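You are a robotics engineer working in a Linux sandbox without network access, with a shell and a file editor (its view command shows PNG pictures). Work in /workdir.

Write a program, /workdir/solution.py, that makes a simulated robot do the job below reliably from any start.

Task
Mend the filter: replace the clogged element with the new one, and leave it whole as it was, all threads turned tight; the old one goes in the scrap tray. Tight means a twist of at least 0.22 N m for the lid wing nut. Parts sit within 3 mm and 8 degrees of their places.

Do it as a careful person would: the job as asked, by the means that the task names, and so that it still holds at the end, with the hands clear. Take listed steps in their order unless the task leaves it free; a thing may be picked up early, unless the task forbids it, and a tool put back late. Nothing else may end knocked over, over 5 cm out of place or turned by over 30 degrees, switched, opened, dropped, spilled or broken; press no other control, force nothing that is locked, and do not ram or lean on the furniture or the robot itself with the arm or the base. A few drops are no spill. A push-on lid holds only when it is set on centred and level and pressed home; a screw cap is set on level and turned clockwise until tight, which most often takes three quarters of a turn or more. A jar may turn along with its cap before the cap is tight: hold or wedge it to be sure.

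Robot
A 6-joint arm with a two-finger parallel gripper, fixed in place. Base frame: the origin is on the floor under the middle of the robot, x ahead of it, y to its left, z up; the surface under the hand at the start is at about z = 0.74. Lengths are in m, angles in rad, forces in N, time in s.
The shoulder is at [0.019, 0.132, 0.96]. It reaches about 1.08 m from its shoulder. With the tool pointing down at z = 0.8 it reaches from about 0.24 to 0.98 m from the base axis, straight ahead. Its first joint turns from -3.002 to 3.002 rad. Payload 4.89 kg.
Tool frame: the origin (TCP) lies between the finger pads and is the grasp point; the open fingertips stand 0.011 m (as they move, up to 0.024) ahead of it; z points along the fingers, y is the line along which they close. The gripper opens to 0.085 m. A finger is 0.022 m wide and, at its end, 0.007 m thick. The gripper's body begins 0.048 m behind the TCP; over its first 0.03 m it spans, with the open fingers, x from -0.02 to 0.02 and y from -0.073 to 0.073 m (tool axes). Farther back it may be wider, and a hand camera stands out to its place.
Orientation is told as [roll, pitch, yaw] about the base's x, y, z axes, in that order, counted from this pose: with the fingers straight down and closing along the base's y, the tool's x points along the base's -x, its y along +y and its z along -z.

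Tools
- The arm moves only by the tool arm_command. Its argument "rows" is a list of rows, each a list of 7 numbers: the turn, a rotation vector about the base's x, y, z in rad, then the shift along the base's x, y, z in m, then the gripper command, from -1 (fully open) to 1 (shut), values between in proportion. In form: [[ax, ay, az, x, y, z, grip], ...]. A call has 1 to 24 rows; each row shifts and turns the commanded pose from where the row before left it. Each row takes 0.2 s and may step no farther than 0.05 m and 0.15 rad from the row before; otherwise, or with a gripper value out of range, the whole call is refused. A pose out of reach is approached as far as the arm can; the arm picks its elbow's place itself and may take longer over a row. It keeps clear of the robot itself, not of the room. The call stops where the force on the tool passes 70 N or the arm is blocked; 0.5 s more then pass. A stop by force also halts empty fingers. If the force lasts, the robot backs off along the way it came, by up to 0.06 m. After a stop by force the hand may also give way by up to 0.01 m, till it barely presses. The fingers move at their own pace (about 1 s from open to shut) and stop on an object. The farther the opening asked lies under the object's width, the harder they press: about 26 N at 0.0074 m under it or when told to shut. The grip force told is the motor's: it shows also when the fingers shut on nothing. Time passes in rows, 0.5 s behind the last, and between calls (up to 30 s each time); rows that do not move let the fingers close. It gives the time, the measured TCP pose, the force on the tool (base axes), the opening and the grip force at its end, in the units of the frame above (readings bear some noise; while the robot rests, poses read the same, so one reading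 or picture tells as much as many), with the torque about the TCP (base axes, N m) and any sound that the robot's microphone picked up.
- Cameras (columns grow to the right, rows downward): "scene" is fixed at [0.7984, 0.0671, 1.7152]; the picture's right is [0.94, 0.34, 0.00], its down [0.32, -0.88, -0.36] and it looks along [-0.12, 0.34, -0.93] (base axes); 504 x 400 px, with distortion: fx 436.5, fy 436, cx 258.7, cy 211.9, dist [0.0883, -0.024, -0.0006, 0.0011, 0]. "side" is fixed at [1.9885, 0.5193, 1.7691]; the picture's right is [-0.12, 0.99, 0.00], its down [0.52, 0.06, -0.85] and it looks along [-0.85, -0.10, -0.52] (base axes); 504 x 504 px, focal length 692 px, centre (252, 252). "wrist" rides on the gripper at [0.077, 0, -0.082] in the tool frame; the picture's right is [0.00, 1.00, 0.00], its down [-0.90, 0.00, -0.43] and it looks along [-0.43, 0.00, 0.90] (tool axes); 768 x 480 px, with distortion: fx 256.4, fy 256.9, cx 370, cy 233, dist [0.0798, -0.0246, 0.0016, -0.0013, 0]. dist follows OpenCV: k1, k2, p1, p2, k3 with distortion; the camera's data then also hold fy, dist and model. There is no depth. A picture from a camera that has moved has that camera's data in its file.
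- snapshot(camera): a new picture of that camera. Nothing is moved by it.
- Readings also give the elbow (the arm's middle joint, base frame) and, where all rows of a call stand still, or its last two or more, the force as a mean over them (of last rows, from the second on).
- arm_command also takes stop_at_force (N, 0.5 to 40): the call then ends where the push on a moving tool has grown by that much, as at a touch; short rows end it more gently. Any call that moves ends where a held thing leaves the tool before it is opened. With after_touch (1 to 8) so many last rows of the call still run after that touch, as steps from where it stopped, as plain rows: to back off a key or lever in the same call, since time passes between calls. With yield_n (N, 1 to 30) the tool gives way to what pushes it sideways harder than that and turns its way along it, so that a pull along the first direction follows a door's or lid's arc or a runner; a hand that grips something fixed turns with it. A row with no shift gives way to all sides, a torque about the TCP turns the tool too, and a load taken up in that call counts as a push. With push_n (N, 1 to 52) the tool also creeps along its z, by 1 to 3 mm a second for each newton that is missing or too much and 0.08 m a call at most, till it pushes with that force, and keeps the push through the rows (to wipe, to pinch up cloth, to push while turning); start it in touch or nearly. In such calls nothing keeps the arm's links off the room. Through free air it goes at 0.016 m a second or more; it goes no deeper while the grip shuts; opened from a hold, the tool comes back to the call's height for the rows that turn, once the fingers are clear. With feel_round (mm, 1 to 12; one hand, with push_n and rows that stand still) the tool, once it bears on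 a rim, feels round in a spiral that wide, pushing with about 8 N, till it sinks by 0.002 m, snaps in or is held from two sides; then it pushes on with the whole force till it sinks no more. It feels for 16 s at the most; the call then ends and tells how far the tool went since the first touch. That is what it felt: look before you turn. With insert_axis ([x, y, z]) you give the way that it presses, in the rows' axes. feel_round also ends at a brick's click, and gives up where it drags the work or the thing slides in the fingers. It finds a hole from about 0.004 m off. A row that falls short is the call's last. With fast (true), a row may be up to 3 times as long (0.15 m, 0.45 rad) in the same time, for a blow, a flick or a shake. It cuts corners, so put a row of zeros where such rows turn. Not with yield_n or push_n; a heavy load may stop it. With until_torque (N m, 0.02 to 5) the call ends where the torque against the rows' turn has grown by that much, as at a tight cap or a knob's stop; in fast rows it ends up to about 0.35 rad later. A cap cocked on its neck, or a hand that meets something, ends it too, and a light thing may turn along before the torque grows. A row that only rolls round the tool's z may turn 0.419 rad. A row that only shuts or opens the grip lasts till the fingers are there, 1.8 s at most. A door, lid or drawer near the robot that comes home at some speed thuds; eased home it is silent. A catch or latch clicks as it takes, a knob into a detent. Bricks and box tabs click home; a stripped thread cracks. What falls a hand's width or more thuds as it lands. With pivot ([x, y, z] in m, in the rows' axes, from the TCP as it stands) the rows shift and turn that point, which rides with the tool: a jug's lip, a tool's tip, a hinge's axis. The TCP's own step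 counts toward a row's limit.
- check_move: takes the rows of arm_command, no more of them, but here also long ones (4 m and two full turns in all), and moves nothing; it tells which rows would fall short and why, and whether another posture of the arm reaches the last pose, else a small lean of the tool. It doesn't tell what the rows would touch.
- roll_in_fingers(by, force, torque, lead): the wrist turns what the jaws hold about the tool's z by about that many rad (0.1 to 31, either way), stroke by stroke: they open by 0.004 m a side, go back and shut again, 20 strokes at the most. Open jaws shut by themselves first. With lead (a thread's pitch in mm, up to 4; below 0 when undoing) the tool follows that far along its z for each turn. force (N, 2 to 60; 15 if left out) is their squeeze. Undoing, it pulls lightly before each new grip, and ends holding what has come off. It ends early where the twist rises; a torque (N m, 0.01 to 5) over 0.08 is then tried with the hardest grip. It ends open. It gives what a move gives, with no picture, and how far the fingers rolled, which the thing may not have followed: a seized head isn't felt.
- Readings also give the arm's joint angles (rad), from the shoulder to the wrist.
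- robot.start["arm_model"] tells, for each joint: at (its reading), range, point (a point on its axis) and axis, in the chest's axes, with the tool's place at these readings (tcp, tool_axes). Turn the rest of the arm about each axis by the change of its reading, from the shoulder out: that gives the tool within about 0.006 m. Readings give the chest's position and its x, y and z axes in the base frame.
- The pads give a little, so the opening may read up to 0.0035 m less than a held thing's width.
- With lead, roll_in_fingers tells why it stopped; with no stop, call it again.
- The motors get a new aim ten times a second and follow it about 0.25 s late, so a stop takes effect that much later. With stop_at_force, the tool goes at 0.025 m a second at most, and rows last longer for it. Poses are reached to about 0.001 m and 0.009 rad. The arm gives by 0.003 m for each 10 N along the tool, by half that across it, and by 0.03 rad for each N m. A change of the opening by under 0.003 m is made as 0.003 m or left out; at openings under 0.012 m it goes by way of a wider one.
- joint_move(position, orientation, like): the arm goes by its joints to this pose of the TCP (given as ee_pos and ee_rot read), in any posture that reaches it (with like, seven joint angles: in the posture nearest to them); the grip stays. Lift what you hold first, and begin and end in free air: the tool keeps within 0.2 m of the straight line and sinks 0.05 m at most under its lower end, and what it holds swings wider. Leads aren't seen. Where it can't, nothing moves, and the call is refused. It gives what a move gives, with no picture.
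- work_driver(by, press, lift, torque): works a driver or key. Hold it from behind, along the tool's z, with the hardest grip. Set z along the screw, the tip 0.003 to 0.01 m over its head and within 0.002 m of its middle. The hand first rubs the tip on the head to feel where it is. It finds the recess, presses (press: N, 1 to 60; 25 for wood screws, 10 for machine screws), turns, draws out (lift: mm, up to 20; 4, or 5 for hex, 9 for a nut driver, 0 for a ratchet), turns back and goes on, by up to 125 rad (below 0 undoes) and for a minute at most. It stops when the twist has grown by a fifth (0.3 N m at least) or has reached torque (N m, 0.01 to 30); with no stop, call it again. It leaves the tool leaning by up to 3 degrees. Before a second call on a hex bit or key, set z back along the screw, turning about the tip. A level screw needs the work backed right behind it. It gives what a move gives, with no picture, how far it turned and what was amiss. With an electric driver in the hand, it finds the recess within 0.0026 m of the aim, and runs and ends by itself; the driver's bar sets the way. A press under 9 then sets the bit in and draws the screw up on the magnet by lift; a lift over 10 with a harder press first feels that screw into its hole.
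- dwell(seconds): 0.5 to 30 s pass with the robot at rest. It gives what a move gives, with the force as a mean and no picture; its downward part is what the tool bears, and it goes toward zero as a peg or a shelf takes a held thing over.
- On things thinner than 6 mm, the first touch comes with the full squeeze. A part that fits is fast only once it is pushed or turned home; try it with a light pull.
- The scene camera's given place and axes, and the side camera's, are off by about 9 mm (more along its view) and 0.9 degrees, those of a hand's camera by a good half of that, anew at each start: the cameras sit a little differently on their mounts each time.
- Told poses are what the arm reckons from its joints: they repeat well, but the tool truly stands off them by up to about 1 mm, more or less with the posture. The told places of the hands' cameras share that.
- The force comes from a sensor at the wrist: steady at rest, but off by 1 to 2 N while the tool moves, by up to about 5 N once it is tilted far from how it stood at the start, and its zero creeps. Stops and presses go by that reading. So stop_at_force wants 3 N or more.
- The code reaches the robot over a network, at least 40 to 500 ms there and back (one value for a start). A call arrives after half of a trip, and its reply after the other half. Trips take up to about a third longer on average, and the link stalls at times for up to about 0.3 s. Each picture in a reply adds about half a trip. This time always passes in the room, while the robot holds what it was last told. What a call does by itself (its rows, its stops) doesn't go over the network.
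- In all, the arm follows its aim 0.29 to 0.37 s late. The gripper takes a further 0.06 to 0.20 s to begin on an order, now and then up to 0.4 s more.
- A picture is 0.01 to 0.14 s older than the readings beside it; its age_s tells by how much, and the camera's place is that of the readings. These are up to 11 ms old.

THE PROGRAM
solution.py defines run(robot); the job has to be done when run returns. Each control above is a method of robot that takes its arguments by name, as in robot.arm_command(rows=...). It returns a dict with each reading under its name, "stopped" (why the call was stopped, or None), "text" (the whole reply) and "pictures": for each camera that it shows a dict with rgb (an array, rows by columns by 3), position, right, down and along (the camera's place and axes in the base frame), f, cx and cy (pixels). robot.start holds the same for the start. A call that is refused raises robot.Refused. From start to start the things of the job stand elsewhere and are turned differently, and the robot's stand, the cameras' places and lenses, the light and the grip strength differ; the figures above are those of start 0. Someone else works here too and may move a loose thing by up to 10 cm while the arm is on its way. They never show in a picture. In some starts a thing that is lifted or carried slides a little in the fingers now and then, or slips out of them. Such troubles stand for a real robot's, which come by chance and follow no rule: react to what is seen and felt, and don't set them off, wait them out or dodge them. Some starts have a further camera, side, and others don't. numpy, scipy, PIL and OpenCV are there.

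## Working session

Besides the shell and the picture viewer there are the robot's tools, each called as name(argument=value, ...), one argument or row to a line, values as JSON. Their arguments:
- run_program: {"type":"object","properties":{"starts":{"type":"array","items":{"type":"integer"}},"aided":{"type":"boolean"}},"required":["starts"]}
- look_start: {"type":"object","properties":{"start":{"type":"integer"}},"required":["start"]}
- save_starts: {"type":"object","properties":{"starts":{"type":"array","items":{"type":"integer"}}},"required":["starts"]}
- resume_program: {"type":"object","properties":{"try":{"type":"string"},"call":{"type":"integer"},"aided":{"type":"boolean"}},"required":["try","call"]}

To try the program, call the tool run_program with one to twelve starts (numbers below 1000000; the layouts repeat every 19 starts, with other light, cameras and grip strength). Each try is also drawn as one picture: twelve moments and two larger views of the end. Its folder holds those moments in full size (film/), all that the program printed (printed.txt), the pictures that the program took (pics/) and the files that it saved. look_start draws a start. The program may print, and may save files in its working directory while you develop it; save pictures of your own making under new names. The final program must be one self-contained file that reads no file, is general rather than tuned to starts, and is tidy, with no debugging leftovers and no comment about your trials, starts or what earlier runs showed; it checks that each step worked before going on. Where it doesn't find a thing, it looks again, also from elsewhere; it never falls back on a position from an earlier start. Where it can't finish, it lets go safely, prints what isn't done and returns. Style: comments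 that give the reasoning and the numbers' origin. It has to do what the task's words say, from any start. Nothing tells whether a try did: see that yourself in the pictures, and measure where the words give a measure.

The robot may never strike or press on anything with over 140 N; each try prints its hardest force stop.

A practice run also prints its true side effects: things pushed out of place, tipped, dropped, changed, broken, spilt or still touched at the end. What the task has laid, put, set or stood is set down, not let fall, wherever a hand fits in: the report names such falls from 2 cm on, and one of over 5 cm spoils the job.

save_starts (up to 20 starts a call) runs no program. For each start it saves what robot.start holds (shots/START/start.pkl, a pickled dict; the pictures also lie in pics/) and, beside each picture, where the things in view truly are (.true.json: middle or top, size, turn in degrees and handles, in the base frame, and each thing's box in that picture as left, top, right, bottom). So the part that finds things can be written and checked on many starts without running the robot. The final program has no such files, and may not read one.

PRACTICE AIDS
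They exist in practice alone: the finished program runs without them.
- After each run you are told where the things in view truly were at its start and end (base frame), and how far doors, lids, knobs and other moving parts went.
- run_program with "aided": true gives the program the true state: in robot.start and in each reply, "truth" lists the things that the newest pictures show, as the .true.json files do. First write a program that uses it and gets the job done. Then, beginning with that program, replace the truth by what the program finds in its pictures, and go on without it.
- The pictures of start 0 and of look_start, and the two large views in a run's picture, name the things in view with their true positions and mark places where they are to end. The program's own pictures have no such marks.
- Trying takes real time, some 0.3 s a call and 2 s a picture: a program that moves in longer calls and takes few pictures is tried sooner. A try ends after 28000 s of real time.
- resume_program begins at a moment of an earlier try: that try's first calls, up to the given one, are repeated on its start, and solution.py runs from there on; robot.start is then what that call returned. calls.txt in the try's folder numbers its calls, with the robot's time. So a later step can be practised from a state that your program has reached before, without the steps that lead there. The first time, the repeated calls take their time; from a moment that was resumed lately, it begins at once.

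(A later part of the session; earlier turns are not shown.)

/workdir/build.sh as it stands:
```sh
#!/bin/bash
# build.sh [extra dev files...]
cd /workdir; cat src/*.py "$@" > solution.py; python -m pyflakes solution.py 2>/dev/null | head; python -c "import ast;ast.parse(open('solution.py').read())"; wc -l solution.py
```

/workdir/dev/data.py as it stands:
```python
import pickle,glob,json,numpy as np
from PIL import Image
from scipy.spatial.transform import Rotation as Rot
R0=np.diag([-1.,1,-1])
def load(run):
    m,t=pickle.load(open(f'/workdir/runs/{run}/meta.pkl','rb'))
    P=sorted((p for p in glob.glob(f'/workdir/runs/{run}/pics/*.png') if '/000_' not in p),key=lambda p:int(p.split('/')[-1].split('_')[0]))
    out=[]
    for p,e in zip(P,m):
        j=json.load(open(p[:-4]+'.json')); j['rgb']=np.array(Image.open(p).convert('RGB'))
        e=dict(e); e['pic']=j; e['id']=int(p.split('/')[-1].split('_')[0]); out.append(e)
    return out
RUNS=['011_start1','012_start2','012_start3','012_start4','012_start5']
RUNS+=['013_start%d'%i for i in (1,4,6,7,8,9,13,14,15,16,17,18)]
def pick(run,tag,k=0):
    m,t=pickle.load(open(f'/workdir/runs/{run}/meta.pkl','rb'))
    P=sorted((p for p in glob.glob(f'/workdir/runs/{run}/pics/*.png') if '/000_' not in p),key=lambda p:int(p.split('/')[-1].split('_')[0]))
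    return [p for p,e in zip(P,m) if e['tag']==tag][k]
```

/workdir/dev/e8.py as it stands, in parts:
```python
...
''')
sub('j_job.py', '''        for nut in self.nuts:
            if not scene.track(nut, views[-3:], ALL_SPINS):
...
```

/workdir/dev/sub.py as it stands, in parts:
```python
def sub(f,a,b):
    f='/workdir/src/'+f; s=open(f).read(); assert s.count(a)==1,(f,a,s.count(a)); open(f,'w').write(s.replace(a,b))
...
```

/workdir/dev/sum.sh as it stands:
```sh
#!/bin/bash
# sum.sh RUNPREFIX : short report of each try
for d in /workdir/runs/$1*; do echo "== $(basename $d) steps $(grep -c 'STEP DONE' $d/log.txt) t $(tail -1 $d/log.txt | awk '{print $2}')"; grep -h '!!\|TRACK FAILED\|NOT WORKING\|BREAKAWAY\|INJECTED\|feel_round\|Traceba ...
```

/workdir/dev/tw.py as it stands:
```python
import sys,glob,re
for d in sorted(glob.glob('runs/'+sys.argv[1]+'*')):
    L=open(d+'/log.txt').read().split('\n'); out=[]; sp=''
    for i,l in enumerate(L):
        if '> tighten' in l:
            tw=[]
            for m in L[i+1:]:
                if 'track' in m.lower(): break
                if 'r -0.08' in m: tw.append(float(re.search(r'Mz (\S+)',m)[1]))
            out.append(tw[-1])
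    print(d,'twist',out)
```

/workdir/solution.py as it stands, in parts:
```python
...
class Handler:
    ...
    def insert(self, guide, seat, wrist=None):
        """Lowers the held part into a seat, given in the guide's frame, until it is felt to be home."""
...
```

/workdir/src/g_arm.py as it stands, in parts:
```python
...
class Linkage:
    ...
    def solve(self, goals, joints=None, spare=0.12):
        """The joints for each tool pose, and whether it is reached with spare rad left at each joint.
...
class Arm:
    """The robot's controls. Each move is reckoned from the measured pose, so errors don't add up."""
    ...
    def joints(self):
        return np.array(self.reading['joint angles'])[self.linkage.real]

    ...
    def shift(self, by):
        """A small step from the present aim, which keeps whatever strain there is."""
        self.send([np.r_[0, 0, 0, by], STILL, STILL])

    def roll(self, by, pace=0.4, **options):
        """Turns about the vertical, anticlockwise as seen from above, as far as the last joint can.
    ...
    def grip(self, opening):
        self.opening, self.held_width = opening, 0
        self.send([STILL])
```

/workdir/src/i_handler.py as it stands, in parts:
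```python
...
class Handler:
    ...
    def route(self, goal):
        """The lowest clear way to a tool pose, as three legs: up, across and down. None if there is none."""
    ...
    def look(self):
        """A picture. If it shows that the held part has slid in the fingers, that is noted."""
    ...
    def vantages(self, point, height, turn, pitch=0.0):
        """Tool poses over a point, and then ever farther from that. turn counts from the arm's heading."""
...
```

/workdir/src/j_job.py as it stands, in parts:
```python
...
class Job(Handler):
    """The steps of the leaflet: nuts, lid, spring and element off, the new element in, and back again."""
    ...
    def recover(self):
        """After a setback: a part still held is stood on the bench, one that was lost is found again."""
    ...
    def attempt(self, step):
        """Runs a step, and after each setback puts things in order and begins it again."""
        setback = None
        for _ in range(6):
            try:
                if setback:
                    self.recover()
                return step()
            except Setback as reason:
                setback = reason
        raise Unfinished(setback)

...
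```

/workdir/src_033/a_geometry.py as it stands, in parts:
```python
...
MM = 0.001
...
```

```bash
cd /workdir && dev/sum.sh 040 130; python dev/tw.py 040; cat > dev/t68.py <<'E'
from mod import *
import json, types
bad=0; worst={}
for d in sorted(glob.glob('/workdir/shots/*')):
    S=pickle.load(open(d+'/start.pkl','rb')); th={}
    for f in glob.glob(d+'/pics/*.true.json'):
        for t in json.load(open(f))['things']: th.setdefault(t['name'],t)
    if 'filter lid' not in th: continue
    c=np.array(th['filter lid']['centre']); job=Job(types.SimpleNamespace(start=S))
    k=next((i for i,G in enumerate(job.vantages(c,*job.HIGH_VIEWS[0])) if job.route(G)),None)
    if k!=0: bad+=1; print(d,'first vantage',k,job.arm.joints[:2])
    key=tuple(c[:2].round(2))
    if key not in worst:
        worst[key]=[next((i for i,G in enumerate(job.vantages(c,*v)) if job.arm.linkage.solve([G])[1][0]),None) for v in job.HIGH_VIEWS+job.LOW_VIEWS]
print(bad); [print(np.array(k),v) for k,v in sorted(worst.items())]
E
cd dev; time python t68.py
```

```text
== 040_start1035 steps 11 t 933
214 422 !! Setback a part slipped out of the fingers
216 425 > find new element
288 554  'feel_round': 3} Mz -0.01 q6 -0.39 : [0.001, 0.0003, -0.0303] stopped in row 3: it sank and bears again, or is held from 
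303 576 inhand wing nut pic 62 s 0.53 [ 1.4 -0.1 3. ] [ 0.3 -1.8 -0. ] NOT WORKING err [-1.2 -1.6 2.5] yaw -1.0 tilt 3
305 579 inhand wing nut pic 63 s 0.53 [-0.2 0.2 0.5] [ 0.4 -0.3 0. ] NOT WORKING err [-0.9 -1. 2.2] yaw -0.6 tilt 3
305 579 !! Setback the wing nut slid in the fingers
309 585 inhand wing nut pic 64 s 0.74 [-1.1 -0.1 1.5] [0.3 0.9 0.3] NOT WORKING err [-2. -0.1 2.9] yaw -0.9 tilt 3
323 606 !! Setback a part slipped out of the fingers
325 609 > find wing nut
420 790 inhand wing nut pic 83 s 0.62 [-0.8 -0.1 0.7] [-0.1 -0.5 -0.1] NOT WORKING err [ 0.8 -0.3 -0.7] yaw 0.1 tilt 0
== 040_start2018 steps 11 t 775
261 497  'feel_round': 3} Mz 0.04 q6 -0.40 : [0.0002, 0.0009, -0.0004] stopped in row 3: it sank and bears again, or is held from 
== 040_start2020 steps 11 t 950
232 464 !! Setback a part slipped out of the fingers
234 467 > find new element
249 498 TRACK FAILED new element 1 pic 47 s 0.09 c 0.00 moved [-0.1 -0.2 0.1] -0.0 err [0.3 0.6 0. ] yaw 0.0 tilt 0
249 498 > find new element
261 538 TRACK FAILED new element 2 pic 52 s 0.28 c 0.00 moved [-3.3 0.9 0. ] -3.2 err [ 17.2 -85.8 -49.2] yaw 0.0 tilt 0
264 543 TRACK FAILED new element 1 pic 53 s 0.09 c 0.00 moved [-0.1 -1.1 0. ] 0.0 err [0.3 0.6 0. ] yaw 0.0 tilt 0
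266 546 TRACK FAILED new element 2 pic 54 s 0.30 c 0.00 moved [ 0. -0. 0.2] 0.1 err [-0. 0.4 0. ] yaw 0.0 tilt 0
341 691  'feel_round': 3} Mz 0.01 q6 -0.73 : [0.0, -0.0007, 0.0] stopped in row 3: it sank and bears again, or is held from two si
== 040_start3055 steps 11 t 852
206 417 TRACK FAILED clogged element 1 pic 32 s 0.25 c 0.00 moved [0.1 0. 0. ] 0.0 err [ 0.1 0.4 -0. ] yaw 0.0 tilt 0
206 417 > find clogged element
262 513 TRACK FAILED lid 1 pic 50 s 0.04 c 0.00 moved [ 3.1 0.8 -0.1] -4.6 err [-16.4 66.5 0. ] yaw 0.7 tilt 0
262 513 > find lid
291 575  'feel_round': 3} Mz 0.00 q6 -0.52 : [-0.0001, -0.0002, -0.0207] stopped in row 3: it sank and bears again, or is held fro
== 040_start3127 steps 11 t 790
282 514  'feel_round': 3} Mz -0.01 q6 -0.81 : [-0.0002, -0.0009, -0.0083] stopped in row 3: it sank and bears again, or is held fr
350 645 inhand wing nut pic 60 s 0.44 [ 0.9 -0.1 -0.6] [-0.2 -1.7 -0. ] NOT WORKING err [-0. -0.8 -0.2] yaw -0.6 tilt 0
371 683  'feel_round': 3} Mz 0.00 q6 -0.91 : [-0.0001, -0.0001, 0.0] stopped in row 3: it sank and bears again, or is held from tw
== 040_start3130 steps 11 t 785
342 647 inhand wing nut pic 60 s 0.67 [-0.3 -0.3 1.1] [-0.3 -1.2 0.2] NOT WORKING err [-0.3 -0.2 -0. ] yaw -0.1 tilt 0
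runs/040_start1035 twist [0.53, 0.5]
runs/040_start2018 twist [0.46, 0.5]
runs/040_start2020 twist [0.48, 0.47]
runs/040_start3055 twist [0.49, 0.45]
runs/040_start3127 twist [0.45, 0.47]
runs/040_start3130 twist [0.46, 0.46]
0
[0.48 0.33] [0, 0, 0, 0, 0, 0, 0, 0, 0, 0]
[0.52 0.36] [0, 0, 0, 0, 0, 0, 0, 0, 0, 0]
[0.55 0.26] [0, 0, 0, 0, 0, 0, 0, 0, 0, 0]
[0.55 0.33] [0, 0, 0, 0, 0, 0, 0, 0, 0, 0]
[0.55 0.4 ] [0, 0, 0, 0, 0, 0, 0, 0, 0, 0]
[0.59 0.29] [0, 0, 0, 0, 0, 0, 0, 0, 0, 0]
[0.59 0.36] [0, 0, 0, 0, 0, 0, 0, 0, 0, 0]
[0.59 0.43] [0, 0, 0, 0, 0, 0, 0, 0, 0, 0]
[0.62 0.26] [0, 0, 0, 0, 0, 0, 0, 0, 0, 0]
[0.62 0.33] [0, 0, 0, 0, 0, 0, 0, 0, 0, 0]
[0.66 0.29] [0, 0, 0, 0, 0, 0, 0, 0, 0, 0]
[0.66 0.36] [0, 0, 0, 0, 0, 0, 0, 0, 0, 0]
[0.69 0.33] [0, 0, 0, 0, 0, 0, 0, 0, 0, 0]
[0.69 0.4 ] [0, 0, 0, 0, 2, 0, 0, 0, 0, 0]
real	0m11.592s
user	0m10.108s
sys	0m0.555s
```

View /workdir/runs/040_start3055/film.png

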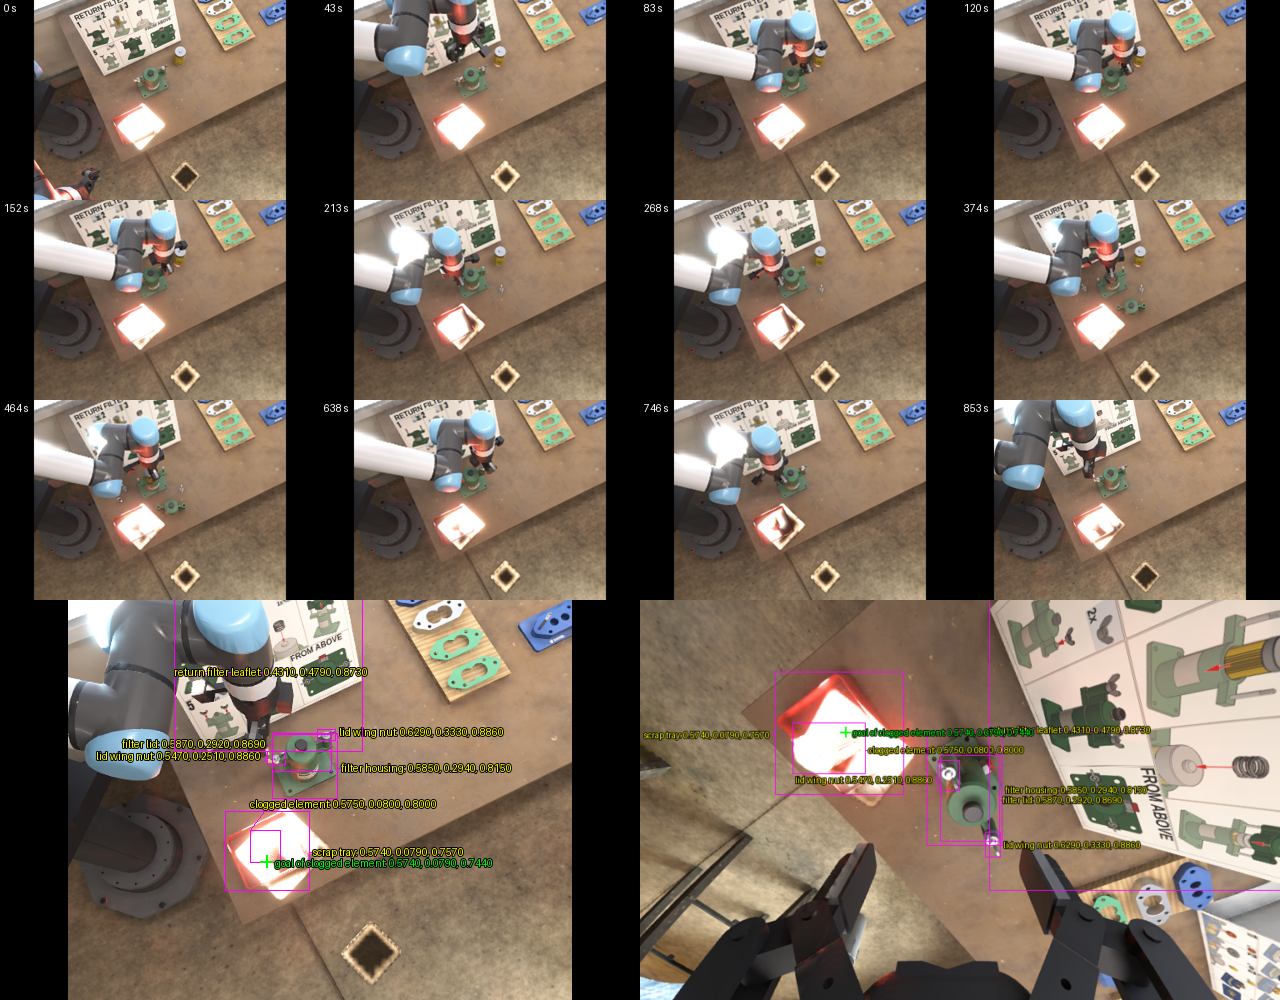

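```bash
cd /workdir && python - <<'E'
import sys; sys.path.insert(0,'dev')
from sub import sub
sub('j_job.py',"""                if setback:
                    self.recover()
""","""                if setback:
                    print(f'Trying again, because {setback}.')
                    self.recover()
""")
E
./build.sh && rm -rf src_040 && cp -r src src_040 && awk 'length>120' solution.py; grep -n -i 'truth\|open(\|pickle\|debug\|trial\|start [0-9]\|TODO' solution.py; sed -n 1,60p src/a_geometry.py; diff -r src_033 src
```

```text
1846 solution.py
"""Replaces the clogged element of the return filter.

The order is the leaflet's. Both wing nuts, the lid and the spring come off and are stood on the bench,
the clogged element goes in the scrap tray, the new one goes in, and the rest goes back on.

Each part is known as a few boxes and cylinders. It is found by its colour, and measured by fitting their
edges to the wrist camera's pictures. Since things may be moved or slip, every part is looked at again
just before it is taken or fitted, and moves near things stop at a touch. After a mishap the part is
searched for, stood up if it has fallen over, and the step begins afresh.

Poses are 4x4 matrices in the base frame. Units are m, rad and N unless it says otherwise.
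"""
import itertools
from typing import NamedTuple

import cv2
import numpy as np
from scipy import ndimage
from scipy.optimize import least_squares
from scipy.spatial.transform import Rotation

PI = np.pi
MM = 0.001
X, Y, Z = np.eye(3)


# ----------------------------------------------------------------------------- geometry

def pose(at=(0, 0, 0), turn=(0, 0, 0)):
    """A 4x4 pose from a position and a rotation vector."""
    T = np.eye(4)
    T[:3, :3], T[:3, 3] = Rotation.from_rotvec(turn).as_matrix(), at
    return T


def carry(T, points):
    return np.asarray(points) @ T[:3, :3].T + T[:3, 3]


def inverse(T):
    return np.linalg.inv(T)


def shifted(T, by):
    return pose(by) @ T


def turned(T, turn, about=None):
    """T turned by a rotation vector of the base frame about a point (its own origin if none)."""
    about = T[:3, 3] if about is None else np.asarray(about)
    return pose(about, turn) @ pose(-about) @ T


def turn_between(A, B):
    return Rotation.from_matrix(B[:3, :3] @ A[:3, :3].T).as_rotvec()


def heading(v):
    return np.arctan2(v[1], v[0])

diff -r src_033/c_views.py src/c_views.py
51a52,56
>     def share(self, image, points):
>         """The mean of a map of this picture at some points, counting 0 for those outside it."""
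>         uv = self.project(points).reshape(1, -1, 2)
>         return (self.inside(uv) * sample(image, uv)).mean()
> 
diff -r src_033/d_fit.py src/d_fit.py
18c18,19
<     Gives the points, each one's change of offset (px) for a metre's motion, the offsets and strengths.
---
>     Gives the points, each one's change of offset (px) for a metre's motion, the offsets, the
>     strengths, and how many of the points glare leaves no trace of.
27c28
<         return points, points, offsets, np.zeros((0, len(offsets)))
---
>         return points, points, offsets, np.zeros((0, len(offsets))), 0
36c37,38
<     return points, np.einsum('ni,nij->nj', across, motion), offsets, length(values[:, 2:] - values[:, :-2])
---
>     washed = sample(paint_maps(view)['glare'], line[:, 1:-1][:, abs(offsets) < 2]).min(1).sum()
>     return points, np.einsum('ni,nij->nj', across, motion), offsets, length(values[:, 2:] - values[:, :-2]), washed
43c45,46
<     Gives the pose and the share of its visible edges that the pictures bear out.
---
>     Gives the pose and the share of its visible edges that the pictures bear out. Up to half of
>     them may be washed out by glare, and then don't count.
47c50
<         rows, peaks, places = [], [], []
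---
>         rows, peaks, places, lost = [], [], [], 0
49c52,53
<             points, push, offsets, strength = edge_profiles(view, placed(T, shape), others, reach)
---
>             points, push, offsets, strength, washed = edge_profiles(view, placed(T, shape), others, reach)
>             lost += washed
71c75
<     return T, float(support.mean())
---
>     return T, float(support.sum() / max(len(J) - lost, len(J) / 2))
diff -r src_033/e_paint.py src/e_paint.py
14a15
>     Glare is where all three channels are at the camera's white, which lies between 200 and 255.
21a23
>         least = view.rgb.min(-1).astype(np.float32)
28c30
<             'glare': ramp(view.rgb.min(-1).astype(np.float32), 225, 245)}
---
>             'glare': ramp(least / max(float(np.percentile(least, 99.5)), 200), 0.88, 0.94)}
diff -r src_033/f_search.py src/f_search.py
81a82
>     Up to 70 % of the inside may be washed out by glare, which counts neither for nor against.
97c98
<     score = 0
---
>     shown, glare, sums = view.inside(wide), sample(paint_maps(view)['glare'], wide), 0
99,102c100,105
<         weights = (painted == paint) / ((painted != 'any').sum() + 1) - around / (around.sum() + 1)
<         seen = sample(clue, wide) * view.inside(wide)
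<         score = score + cv2.matchTemplate(seen.astype(np.float32), weights.astype(np.float32), cv2.TM_CCORR)
<     _, best, _, at = cv2.minMaxLoc(score)
---
>         seen, within = sample(clue, wide), (painted == paint) / ((painted != 'any').sum() + 1)
>         terms = (seen, within), (glare * (1 - seen), within), (seen, around / (around.sum() + 1))
>         sums = sums + np.array([cv2.matchTemplate(np.float32(image * shown), np.float32(weights), cv2.TM_CCORR)
>                                 for image, weights in terms])
>     right, washed, beside = sums
>     _, best, _, at = cv2.minMaxLoc(right / np.maximum(1 - washed, 0.3) - beside)
148,149c151
<         patch = plane_grid(seed, kind.radius / 2, kind.radius / 8, seed[2])
<         plain = [(view.inside(view.project(patch)) * sample(maps[paint], view.project(patch))).mean()
---
>         plain = [view.share(maps[paint], plane_grid(seed, kind.radius / 2, kind.radius / 8, seed[2]))
152c154,157
<         view, maps, tries = views[np.argmax(plain)], clues[np.argmax(plain)][0], {}
---
>         view, (maps, free), tries = views[np.argmax(plain)], clues[np.argmax(plain)], {}
>         # Beside glare the spot may be a mere corner of the part, whose middle is then farther off.
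>         washed = paint_maps(view)['glare'] * (1 - maps[paint]) * free
>         play = size * (2 if view.share(washed, plane_grid(seed, size, size / 4, seed[2])) > 0.05 else 1)
155c160
<             score, shift = match(view, maps, placed(T, kind.shape), size)
---
>             score, shift = match(view, maps, placed(T, kind.shape), play)
diff -r src_033/g_arm.py src/g_arm.py
105c105,107
<         return joints, (length(miss) < 1 * MM) & inside & bent & (outside.min(1) > spare / 4)
---
>         # Swung to the left by 0.5 rad and leaning back by 0.33 rad, the arm meets the robot's body.
>         ahead = (joints[:, 0] < 0.5 - spare) | (joints[:, 1] > 1.5 * spare - 0.4)
>         return joints, (length(miss) < 1 * MM) & inside & bent & ahead & (outside.min(1) > spare / 4)
diff -r src_033/h_scene.py src/h_scene.py
58a59,64
> def dazzled(kind, T, views):
>     """Whether glare washes out a third or more of a part's place in one of the pictures."""
>     points = skin(placed(T, kind.shape), 5 * MM)
>     return any(view.share(paint_maps(view)['glare'], points) > 0.3 for view in views)
> 
> 
89,93d94
<     def dazzled(self, part, view):
<         """Whether glare washes out a third or more of a part's place in a picture."""
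<         uv = view.project(skin(placed(part.T, part.kind.shape), 5 * MM))
<         return (sample(paint_maps(view)['glare'], uv[None]) * view.inside(uv)).mean() > 0.3
< 
118c119,120
<         A part in plain view scores 1.1 or more for colour and edges together; 0.8 allows for glare and shade.
---
>         A part in plain view scores 1.1 or more for colour and edges together, other things 0.6 at most.
>         0.8 allows for shade, 0.65 for glare.
123c125,126
<                  if colour + support > 0.8 and distance(others, skin(placed(T, kind.shape), 0.01)).min() > -3 * MM]
---
>                  if colour + support > (0.65 if dazzled(kind, T, views) else 0.8)
>                  and distance(others, skin(placed(T, kind.shape), 0.01)).min() > -3 * MM]
diff -r src_033/i_handler.py src/i_handler.py
235c235
<             self.find(part, self.scene.dazzled(part, views[-1]))
---
>             self.find(part, dazzled(part.kind, part.T, views[-1:]))
268c268
<     def find(self, part, dazzled=False):
---
>     def find(self, part, in_glare=False):
290c290
<             if dazzled:
---
>             if in_glare:
diff -r src_033/j_job.py src/j_job.py
36,38c36,37
<         centres = [T[:3, 3] for T, _, _ in found[:2]] + [arm.T[:3, 3]]
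<         centres += [0.65 * np.array([np.cos(a), np.sin(a), 0]) for a in (0, 0.7, -0.7)]
<         for centre in centres:
---
>         across = [0.65 * np.array([np.cos(a), np.sin(a), 0]) for a in (0, 0.7, -0.7)]
>         for centre in [T[:3, 3] for T, _, _ in found[:2]] + across:
70c69
<             self.find(nut, any(scene.dazzled(nut, view) for view in views[-3:]))
---
>             self.find(nut, dazzled(nut.kind, nut.T, views[-3:]))
288a288
>                     print(f'Trying again, because {setback}.')
```

run_program(
  starts=[4000,4001,4002,4003,4004,4005,4006,4007,4008,4009,4010,4011],
)

```text
start 4000: the program ran to its end; ended at 776 s after 405 calls; force stops 0; side effects: none; picture: runs/041_start4000/film.png
truly, at the start (base frame, m): new element middle [0.822, 0.444, 0.796], turned -141.0 degrees; filter lid middle [0.659, 0.291, 0.869], turned 45.0 degrees; lid wing nut middle [0.618, 0.25, 0.886], turned 45.0 degrees; lid wing nut middle [0.7, 0.332, 0.886], turned 45.0 degrees; scrap top [0.645, 0.079, 0.744], turned 45.0 degrees; return filter leaflet middle [0.427, 0.485, 0.873], turned 48.0 degrees
truly, at the end (base frame, m): new element middle [0.658, 0.291, 0.808], turned -160.0 degrees; filter lid middle [0.658, 0.291, 0.869], turned 45.0 degrees; lid wing nut middle [0.618, 0.251, 0.886], turned 40.0 degrees; lid wing nut middle [0.7, 0.333, 0.886], turned 42.0 degrees; clogged element middle [0.643, 0.077, 0.8], turned 30.0 degrees; scrap top [0.645, 0.079, 0.744], turned 45.0 degrees; filter housing middle [0.657, 0.294, 0.815], turned 45.0 degrees; scrap tray middle [0.645, 0.079, 0.757], turned 45.0 degrees; return filter leaflet middle [0.427, 0.485, 0.873], turned 48.0 degrees
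The filter is mended.

start 4001: the program ran to its end; ended at 946 s after 513 calls; force stops 0; side effects: none; picture: runs/041_start4001/film.png
truly, at the start (base frame, m): new element middle [0.852, 0.268, 0.796], turned 72.0 degrees; filter lid middle [0.624, 0.256, 0.869], turned 45.0 degrees; lid wing nut middle [0.583, 0.215, 0.886], turned 45.0 degrees; lid wing nut middle [0.665, 0.297, 0.886], turned 45.0 degrees; scrap top [0.61, 0.044, 0.744], turned 45.0 degrees; return filter leaflet middle [0.446, 0.41, 0.873], turned 56.0 degrees; filter housing middle [0.622, 0.258, 0.815], turned 45.0 degrees; scrap tray middle [0.61, 0.044, 0.757], turned 45.0 degrees
truly, at the end (base frame, m): new element middle [0.641, 0.243, 0.808], turned 122.0 degrees; filter lid middle [0.64, 0.243, 0.869], turned 66.0 degrees; lid wing nut middle [0.617, 0.19, 0.886], turned 67.0 degrees; lid wing nut middle [0.663, 0.296, 0.886], turned -117.0 degrees; clogged element middle [0.609, 0.042, 0.8], turned 88.0 degrees; scrap top [0.61, 0.044, 0.744], turned 45.0 degrees; filter housing middle [0.638, 0.244, 0.815], turned 66.0 degrees; scrap tray middle [0.61, 0.044, 0.757], turned 45.0 degrees; return filter leaflet middle [0.446, 0.41, 0.873], turned 56.0 degrees
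Trying again, because a part slipped out of the fingers.
Trying again, because a wing nut is jammed.
Trying again, because a part slipped out of the fingers.
The filter is mended.

start 4002: the program ran to its end; ended at 807 s after 403 calls; force stops 0; side effects: none; picture: runs/041_start4002/film.png
truly, at the start (base frame, m): new element middle [0.851, 0.266, 0.796], turned 180.0 degrees; filter lid middle [0.694, 0.327, 0.869], turned 45.0 degrees; lid wing nut middle [0.653, 0.286, 0.886], turned 45.0 degrees; lid wing nut middle [0.735, 0.368, 0.886], turned 45.0 degrees; scrap top [0.68, 0.115, 0.744], turned 45.0 degrees; return filter leaflet middle [0.493, 0.514, 0.873], turned 33.0 degrees
truly, at the end (base frame, m): new element middle [0.693, 0.327, 0.808], turned -179.0 degrees; filter lid middle [0.694, 0.327, 0.869], turned 45.0 degrees; lid wing nut middle [0.653, 0.286, 0.886], turned 45.0 degrees; lid wing nut middle [0.735, 0.367, 0.886], turned 44.0 degrees; clogged element middle [0.68, 0.115, 0.8], turned 30.0 degrees; scrap top [0.68, 0.115, 0.744], turned 45.0 degrees; filter housing middle [0.692, 0.329, 0.815], turned 45.0 degrees; scrap tray middle [0.68, 0.115, 0.757], turned 45.0 degrees; return filter leaflet middle [0.493, 0.514, 0.873], turned 33.0 degrees
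The filter is mended.

start 4003: the program ran to its end; ended at 828 s after 401 calls; force stops 0; side effects: none; picture: runs/041_start4003/film.png
truly, at the start (base frame, m): new element middle [0.548, 0.224, 0.796], turned -72.0 degrees; filter lid middle [0.624, 0.327, 0.869], turned 45.0 degrees; lid wing nut middle [0.583, 0.286, 0.886], turned 45.0 degrees; lid wing nut middle [0.665, 0.368, 0.886], turned 45.0 degrees; scrap top [0.61, 0.115, 0.744], turned 45.0 degrees; return filter leaflet middle [0.422, 0.513, 0.873], turned 25.0 degrees
truly, at the end (base frame, m): new element middle [0.622, 0.327, 0.808], turned -73.0 degrees; filter lid middle [0.623, 0.327, 0.869], turned 45.0 degrees; lid wing nut middle [0.582, 0.286, 0.886], turned -137.0 degrees; lid wing nut middle [0.665, 0.367, 0.886], turned 44.0 degrees; clogged element middle [0.61, 0.114, 0.8], turned 29.0 degrees; scrap top [0.61, 0.115, 0.744], turned 45.0 degrees; filter housing middle [0.621, 0.329, 0.815], turned 44.0 degrees; scrap tray middle [0.61, 0.115, 0.757], turned 45.0 degrees; return filter leaflet middle [0.422, 0.513, 0.873], turned 25.0 degrees
The filter is mended.

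start 4004: the program ran to its end; ended at 903 s after 411 calls; force stops 0; side effects: none; picture: runs/041_start4004/film.png
truly, at the start (base frame, m): new element middle [0.676, 0.496, 0.796], turned 170.0 degrees; filter lid middle [0.588, 0.362, 0.869], turned 45.0 degrees; lid wing nut middle [0.547, 0.321, 0.886], turned 45.0 degrees; lid wing nut middle [0.629, 0.403, 0.886], turned 45.0 degrees; scrap top [0.574, 0.15, 0.744], turned 45.0 degrees; scrap tray middle [0.574, 0.15, 0.757], turned 45.0 degrees
truly, at the end (base frame, m): new element middle [0.587, 0.362, 0.808], turned 157.0 degrees; filter lid middle [0.587, 0.361, 0.869], turned 44.0 degrees; lid wing nut middle [0.546, 0.321, 0.886], turned 43.0 degrees; lid wing nut middle [0.629, 0.402, 0.886], turned -140.0 degrees; clogged element middle [0.575, 0.15, 0.8], turned 30.0 degrees; scrap top [0.574, 0.15, 0.744], turned 45.0 degrees; filter housing middle [0.585, 0.363, 0.815], turned 44.0 degrees; return filter leaflet middle [0.416, 0.513, 0.873], turned 52.0 degrees; scrap tray middle [0.574, 0.15, 0.757], turned 45.0 degrees
The filter is mended.

start 4005: the program ran to its end; ended at 821 s after 412 calls; force stops 0; side effects: none; picture: runs/041_start4005/film.png
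truly, at the start (base frame, m): new element middle [0.672, 0.448, 0.796], turned 65.0 degrees; filter lid middle [0.588, 0.291, 0.869], turned 45.0 degrees; lid wing nut middle [0.547, 0.25, 0.886], turned 45.0 degrees; lid wing nut middle [0.629, 0.332, 0.886], turned 45.0 degrees; scrap top [0.574, 0.079, 0.744], turned 45.0 degrees; filter housing middle [0.586, 0.293, 0.815], turned 45.0 degrees; scrap tray middle [0.574, 0.079, 0.757], turned 45.0 degrees; return filter leaflet middle [0.431, 0.479, 0.873], turned 46.0 degrees
truly, at the end (base frame, m): new element middle [0.588, 0.289, 0.808], turned 57.0 degrees; filter lid middle [0.588, 0.291, 0.869], turned 46.0 degrees; lid wing nut middle [0.547, 0.249, 0.886], turned 46.0 degrees; lid wing nut middle [0.628, 0.332, 0.886], turned 45.0 degrees; clogged element middle [0.574, 0.076, 0.8], turned 30.0 degrees; scrap top [0.574, 0.079, 0.744], turned 45.0 degrees; filter housing middle [0.585, 0.292, 0.815], turned 45.0 degrees; return filter leaflet middle [0.431, 0.479, 0.873], turned 46.0 degrees; scrap tray middle [0.574, 0.079, 0.757], turned 45.0 degrees
The filter is mended.

start 4006: the program ran to its end; ended at 787 s after 416 calls; force stops 0; side effects: none; picture: runs/041_start4006/film.png
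truly, at the start (base frame, m): new element middle [0.746, 0.23, 0.796], turned -158.0 degrees; filter lid middle [0.624, 0.256, 0.869], turned 45.0 degrees; lid wing nut middle [0.583, 0.215, 0.886], turned 45.0 degrees; lid wing nut middle [0.665, 0.297, 0.886], turned 45.0 degrees; scrap top [0.61, 0.044, 0.744], turned 45.0 degrees; scrap tray middle [0.61, 0.044, 0.757], turned 45.0 degrees
truly, at the end (base frame, m): new element middle [0.623, 0.255, 0.808], turned -156.0 degrees; filter lid middle [0.623, 0.256, 0.869], turned 45.0 degrees; lid wing nut middle [0.582, 0.215, 0.886], turned -134.0 degrees; lid wing nut middle [0.665, 0.297, 0.886], turned 41.0 degrees; clogged element middle [0.609, 0.043, 0.8], turned 0.0 degrees; scrap top [0.61, 0.044, 0.744], turned 45.0 degrees; filter housing middle [0.621, 0.258, 0.815], turned 45.0 degrees; scrap tray middle [0.61, 0.044, 0.757], turned 45.0 degrees; return filter leaflet middle [0.469, 0.454, 0.873], turned 61.0 degrees
The filter is mended.

start 4007: the program ran to its end; ended at 791 s after 413 calls; force stops 0; side effects: none; picture: runs/041_start4007/film.png
truly, at the start (base frame, m): new element middle [0.527, 0.408, 0.796], turned -26.0 degrees; filter lid middle [0.624, 0.327, 0.869], turned 45.0 degrees; lid wing nut middle [0.583, 0.286, 0.886], turned 45.0 degrees; lid wing nut middle [0.665, 0.368, 0.886], turned 45.0 degrees; scrap top [0.61, 0.115, 0.744], turned 45.0 degrees; scrap tray middle [0.61, 0.115, 0.757], turned 45.0 degrees; filter housing middle [0.621, 0.329, 0.815], turned 45.0 degrees
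truly, at the end (base frame, m): new element middle [0.623, 0.326, 0.808], turned -39.0 degrees; filter lid middle [0.623, 0.326, 0.869], turned 44.0 degrees; lid wing nut middle [0.581, 0.286, 0.886], turned 42.0 degrees; lid wing nut middle [0.665, 0.367, 0.886], turned 43.0 degrees; clogged element middle [0.611, 0.112, 0.8], turned 26.0 degrees; scrap top [0.61, 0.115, 0.744], turned 45.0 degrees; filter housing middle [0.621, 0.329, 0.815], turned 44.0 degrees; scrap tray middle [0.61, 0.115, 0.757], turned 45.0 degrees; return filter leaflet middle [0.38, 0.507, 0.873], turned 41.0 degrees
The filter is mended.

start 4008: the program ran to its end; ended at 902 s after 440 calls; force stops 0; side effects: none; picture: runs/041_start4008/film.png
truly, at the start (base frame, m): new element middle [0.791, 0.33, 0.796], turned -136.0 degrees; filter lid middle [0.624, 0.256, 0.869], turned 45.0 degrees; lid wing nut middle [0.583, 0.215, 0.886], turned 45.0 degrees; lid wing nut middle [0.665, 0.297, 0.886], turned 45.0 degrees; scrap top [0.61, 0.044, 0.744], turned 45.0 degrees; filter housing middle [0.622, 0.258, 0.815], turned 45.0 degrees; return filter leaflet middle [0.465, 0.479, 0.873], turned 63.0 degrees; scrap tray middle [0.61, 0.044, 0.757], turned 45.0 degrees
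truly, at the end (base frame, m): new element middle [0.623, 0.253, 0.808], turned -142.0 degrees; filter lid middle [0.623, 0.252, 0.869], turned 42.0 degrees; lid wing nut middle [0.58, 0.214, 0.886], turned 41.0 degrees; lid wing nut middle [0.667, 0.291, 0.886], turned 39.0 degrees; clogged element middle [0.61, 0.042, 0.8], turned 14.0 degrees; scrap top [0.61, 0.044, 0.744], turned 45.0 degrees; filter housing middle [0.621, 0.255, 0.815], turned 41.0 degrees; scrap tray middle [0.61, 0.044, 0.757], turned 45.0 degrees; return filter leaflet middle [0.465, 0.479, 0.873], turned 63.0 degrees
Trying again, because a part slipped out of the fingers.
The filter is mended.

start 4009: the program ran to its end; ended at 868 s after 407 calls; force stops 0; side effects: none; picture: runs/041_start4009/film.png
truly, at the start (base frame, m): new element middle [0.791, 0.475, 0.796], turned 159.0 degrees; filter lid middle [0.588, 0.433, 0.869], turned 45.0 degrees; lid wing nut middle [0.547, 0.392, 0.886], turned 45.0 degrees; lid wing nut middle [0.629, 0.474, 0.886], turned 45.0 degrees; scrap top [0.574, 0.221, 0.744], turned 45.0 degrees; filter housing middle [0.586, 0.435, 0.815], turned 45.0 degrees; return filter leaflet middle [0.41, 0.643, 0.873], turned 52.0 degrees; scrap tray middle [0.574, 0.221, 0.757], turned 45.0 degrees
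truly, at the end (base frame, m): new element middle [0.588, 0.432, 0.808], turned 167.0 degrees; filter lid middle [0.588, 0.431, 0.869], turned 45.0 degrees; lid wing nut middle [0.546, 0.391, 0.886], turned -120.0 degrees; lid wing nut middle [0.629, 0.472, 0.886], turned 175.0 degrees; clogged element middle [0.575, 0.221, 0.8], turned 30.0 degrees; scrap top [0.574, 0.221, 0.744], turned 45.0 degrees; filter housing middle [0.586, 0.434, 0.815], turned 45.0 degrees; scrap tray middle [0.574, 0.221, 0.757], turned 45.0 degrees; return filter leaflet middle [0.41, 0.643, 0.873], turned 52.0 degrees
The filter is mended.

start 4010: the program ran to its end; ended at 772 s after 429 calls; force stops 0; side effects: none; picture: runs/041_start4010/film.png
truly, at the start (base frame, m): new element middle [0.728, 0.33, 0.796], turned 78.0 degrees; filter lid middle [0.553, 0.256, 0.869], turned 45.0 degrees; lid wing nut middle [0.512, 0.215, 0.886], turned 45.0 degrees; lid wing nut middle [0.594, 0.297, 0.886], turned 45.0 degrees; scrap top [0.539, 0.044, 0.744], turned 45.0 degrees; return filter leaflet middle [0.364, 0.406, 0.873], turned 41.0 degrees
truly, at the end (base frame, m): new element middle [0.553, 0.256, 0.808], turned 65.0 degrees; filter lid middle [0.553, 0.255, 0.869], turned 44.0 degrees; lid wing nut middle [0.512, 0.215, 0.886], turned 43.0 degrees; lid wing nut middle [0.595, 0.296, 0.886], turned 37.0 degrees; clogged element middle [0.538, 0.042, 0.8], turned -1.0 degrees; scrap top [0.539, 0.044, 0.744], turned 45.0 degrees; filter housing middle [0.551, 0.258, 0.815], turned 44.0 degrees; return filter leaflet middle [0.364, 0.406, 0.873], turned 41.0 degrees; scrap tray middle [0.539, 0.044, 0.757], turned 45.0 degrees
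The filter is mended.

start 4011: the program ran to its end; ended at 981 s after 424 calls; force stops 0; side effects: none; picture: runs/041_start4011/film.png
truly, at the start (base frame, m): new element middle [0.685, 0.487, 0.796], turned 68.0 degrees; filter lid middle [0.553, 0.397, 0.869], turned 45.0 degrees; lid wing nut middle [0.512, 0.356, 0.886], turned 45.0 degrees; lid wing nut middle [0.594, 0.438, 0.886], turned 45.0 degrees; scrap top [0.539, 0.185, 0.744], turned 45.0 degrees; scrap tray middle [0.539, 0.185, 0.757], turned 45.0 degrees; filter housing middle [0.551, 0.4, 0.815], turned 45.0 degrees
truly, at the end (base frame, m): new element middle [0.553, 0.395, 0.808], turned 66.0 degrees; filter lid middle [0.553, 0.395, 0.869], turned 45.0 degrees; lid wing nut middle [0.512, 0.354, 0.886], turned -135.0 degrees; lid wing nut middle [0.594, 0.436, 0.886], turned 175.0 degrees; clogged element middle [0.537, 0.184, 0.8], turned 30.0 degrees; scrap top [0.539, 0.185, 0.744], turned 45.0 degrees; filter housing middle [0.551, 0.398, 0.815], turned 45.0 degrees; return filter leaflet middle [0.424, 0.604, 0.873], turned 51.0 degrees; scrap tray middle [0.539, 0.185, 0.757], turned 45.0 degrees
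The filter is mended.
```

```bash
cd /workdir && cp solution.py final_041.py && ./build.sh dev/tail.py && ls runs/041_start4001 && cat runs/041_start4001/printed.txt && sed -n '1,3p;85,150p' runs/041_start4001/calls.txt | awk '{printf "%s:%s%s ", $1,$2,($4=="snapshot"?"S":"")}'
```

```text
1954 solution.py
calls.txt
film
film.png
pics
printed.txt
solution.py
Trying again, because a part slipped out of the fingers.
Trying again, because a wing nut is jammed.
Trying again, because a part slipped out of the fingers.
The filter is mended.
1:3.0 2:4.7 3:4.8S 85:174.6 86:176.6 87:176.7S 88:180.7 89:180.7S 90:184.7 91:184.8S 92:192.0 93:194.5 94:194.5S 95:198.5 96:198.6S 97:200.0 98:203.5 99:203.6S 100:207.0 101:207.0S 102:210.1 103:211.6 104:212.9 105:214.2 106:215.6 107:217.0 108:218.9 109:218.9S 110:221.3 111:222.4 112:222.5S 113:226.5 114:226.6S 115:230.6 116:230.6S 117:232.9 118:235.5 119:235.5S 120:239.5 121:239.6S 122:241.1 123:244.0 124:244.1S 125:245.7 126:245.8S 127:249.1 128:249.2S 129:252.2 130:253.8 131:256.9 132:258.4 133:260.9 134:262.2 135:263.9 136:266.9 137:268.4 138:270.7 139:272.0 140:273.7 141:275.0 142:277.3 143:278.6 144:282.3 145:284.1 146:284.1S 147:288.3 148:289.6 149:291.3 150:291.4S 
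```

View /workdir/runs/041_start4001/film.png

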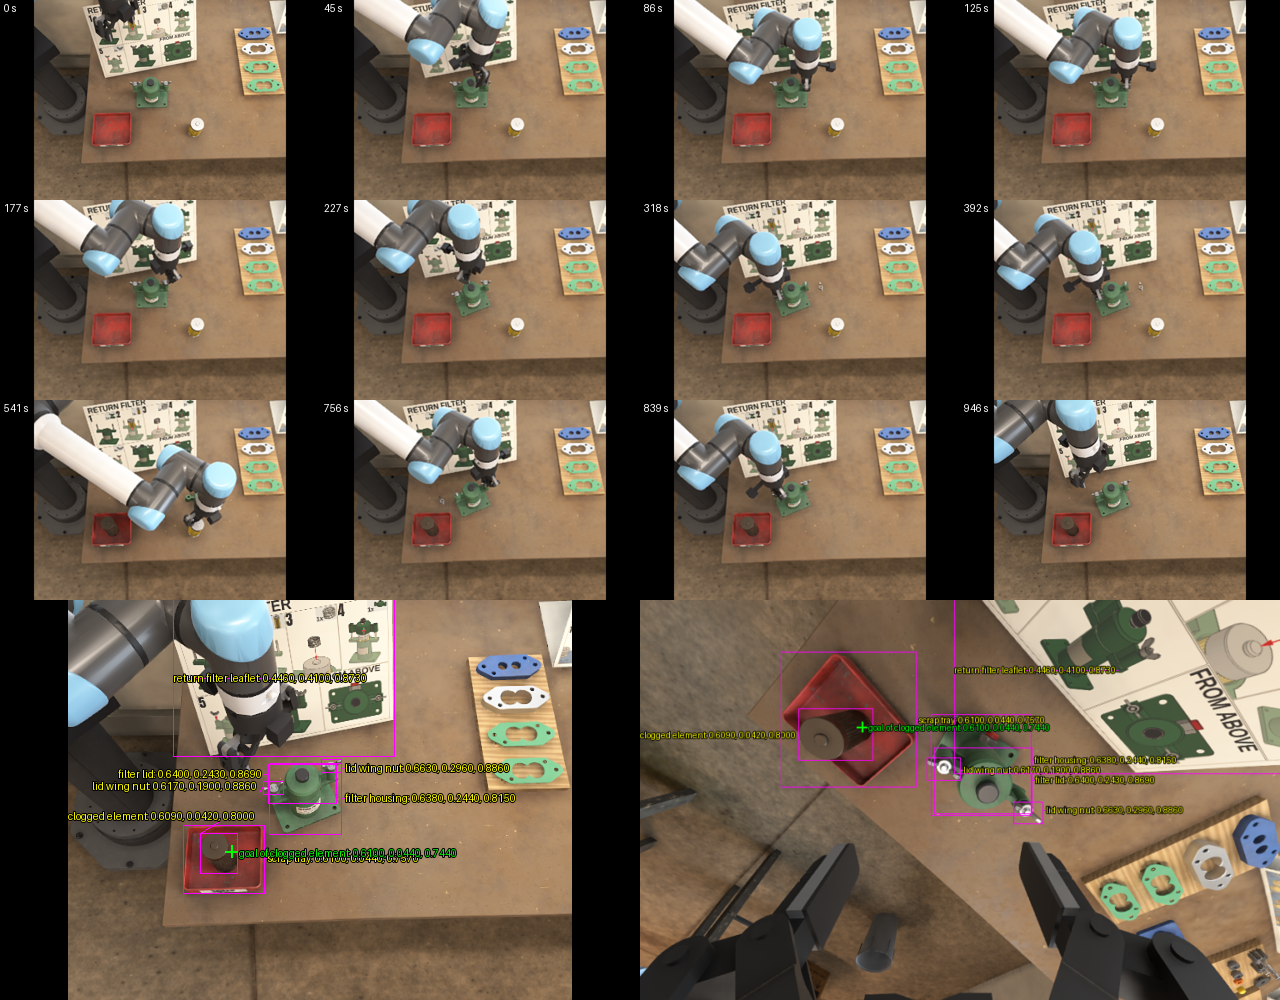

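run_program(
  starts=[4001],
  aided=true,
)

```text
start 4001: the simulator could not run this start; take another
```

```bash
cd /workdir && ls runs/041_start4001/pics/*.png | sed 's/.*\///; s/_wrist.png//' | tr '\n' ' ' | cut -c1-300; echo; sed -n '27,112p' runs/041_start4001/calls.txt | awk '{printf "%s:%s%s ", $1,$2,($4=="snapshot"?"S":"")}'; python - <<'E'
import glob,json,numpy as np
from PIL import Image, ImageDraw
P=sorted((p for p in glob.glob('/workdir/runs/041_start4001/pics/*.png') if '/000_' not in p),key=lambda p:int(p.split('/')[-1].split('_')[0]))
I=range(10,25); im=Image.new('RGB',(1500,300*3))
for k,i in enumerate(I):
    a=Image.open(P[i]).crop((220,90,520,390)); j=json.load(open(P[i][:-4]+'.json'))
    ImageDraw.Draw(a).text((5,5),P[i].split('/')[-1][:3]+' '+str(np.round(j['position'],3)),fill='cyan'); im.paste(a,((k%5)*300,(k//5)*300))
im.save('/workdir/c.png')
E
```

```text
000_scene.png 000_side.png 000 003 007 011 014 017 020 024 028 031 033 037 040 109 111 113 117 119 123 125 134 137 140 142 145 148 151 153 155 176 180 183 186 247 252 255 257 264 268 271 273 280 284 287 289 298 300 302 305 307 311 313 320 321 325 329 331 333 338 340 347 350 352 354 359 361 366 370 3

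27:49.2S 28:65.6 29:69.5 30:69.6S 31:73.0 32:73.0S 33:76.1 34:77.6 35:80.7 36:82.6 37:85.1 38:86.4 39:88.1 40:91.0 41:92.5 42:94.8 43:96.1 44:97.6 45:100.5 46:102.0 47:104.4 48:105.7 49:107.4 50:110.3 51:111.8 52:114.1 53:115.8 54:118.7 55:120.0 56:122.3 57:123.6 58:125.3 59:128.2 60:129.7 61:132.0 62:133.3 63:135.0 64:137.9 65:139.4 66:141.8 67:143.4 68:144.8 69:146.1 70:149.0 71:150.5 72:152.8 73:154.1 74:155.8 75:157.1 76:158.4 77:161.3 78:162.8 79:165.1 80:166.4 81:168.1 82:169.4 83:171.8 84:173.3 85:174.6 86:176.6 87:176.7S 88:180.7 89:180.7S 90:184.7 91:184.8S 92:192.0 93:194.5 94:194.5S 95:198.5 96:198.6S 97:200.0 98:203.5 99:203.6S 100:207.0 101:207.0S 102:210.1 103:211.6 104:212.9 105:214.2 106:215.6 107:217.0 108:218.9 109:218.9S 110:221.3 111:222.4 112:222.5S 
```

View /workdir/c.png

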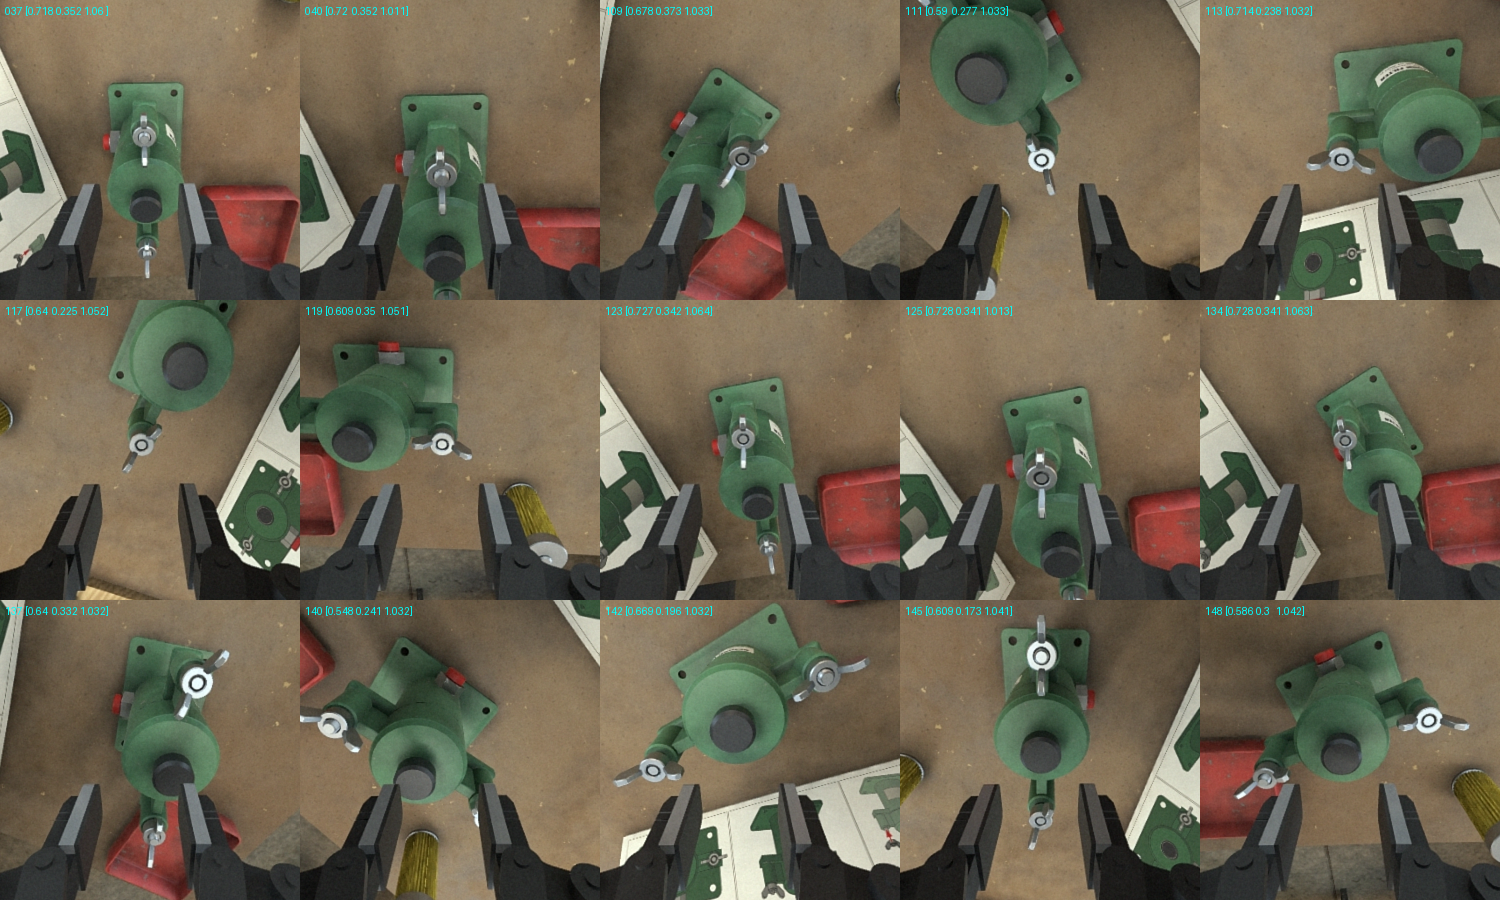

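```bash
cd /workdir && cat > dev/probe.py <<'E'

def run(robot):
    arm = Arm(robot); arm.opening = 0
    def show(t):
        r = arm.reading; print(t, (np.array(r['ee_pos']) * 1000).round(1), 'yaw %.2f w %.1f' % (r['ee_rot'][2], r['width'] * 1000), r['contact_force'], r['moment'], r['stopped'])
    show('start')
    arm.shift(3 * MM * Z); show('up 3')
    arm.shift(-3 * MM * Z); show('down 3')
    for i in range(10):
        arm.roll(0.08); show('roll')
        if abs(arm.twist) > 0.4: break
    arm.look()
    arm.grip(0.05); show('open'); arm.look()
E
./build.sh dev/probe.py
```

```text
1859 solution.py
```

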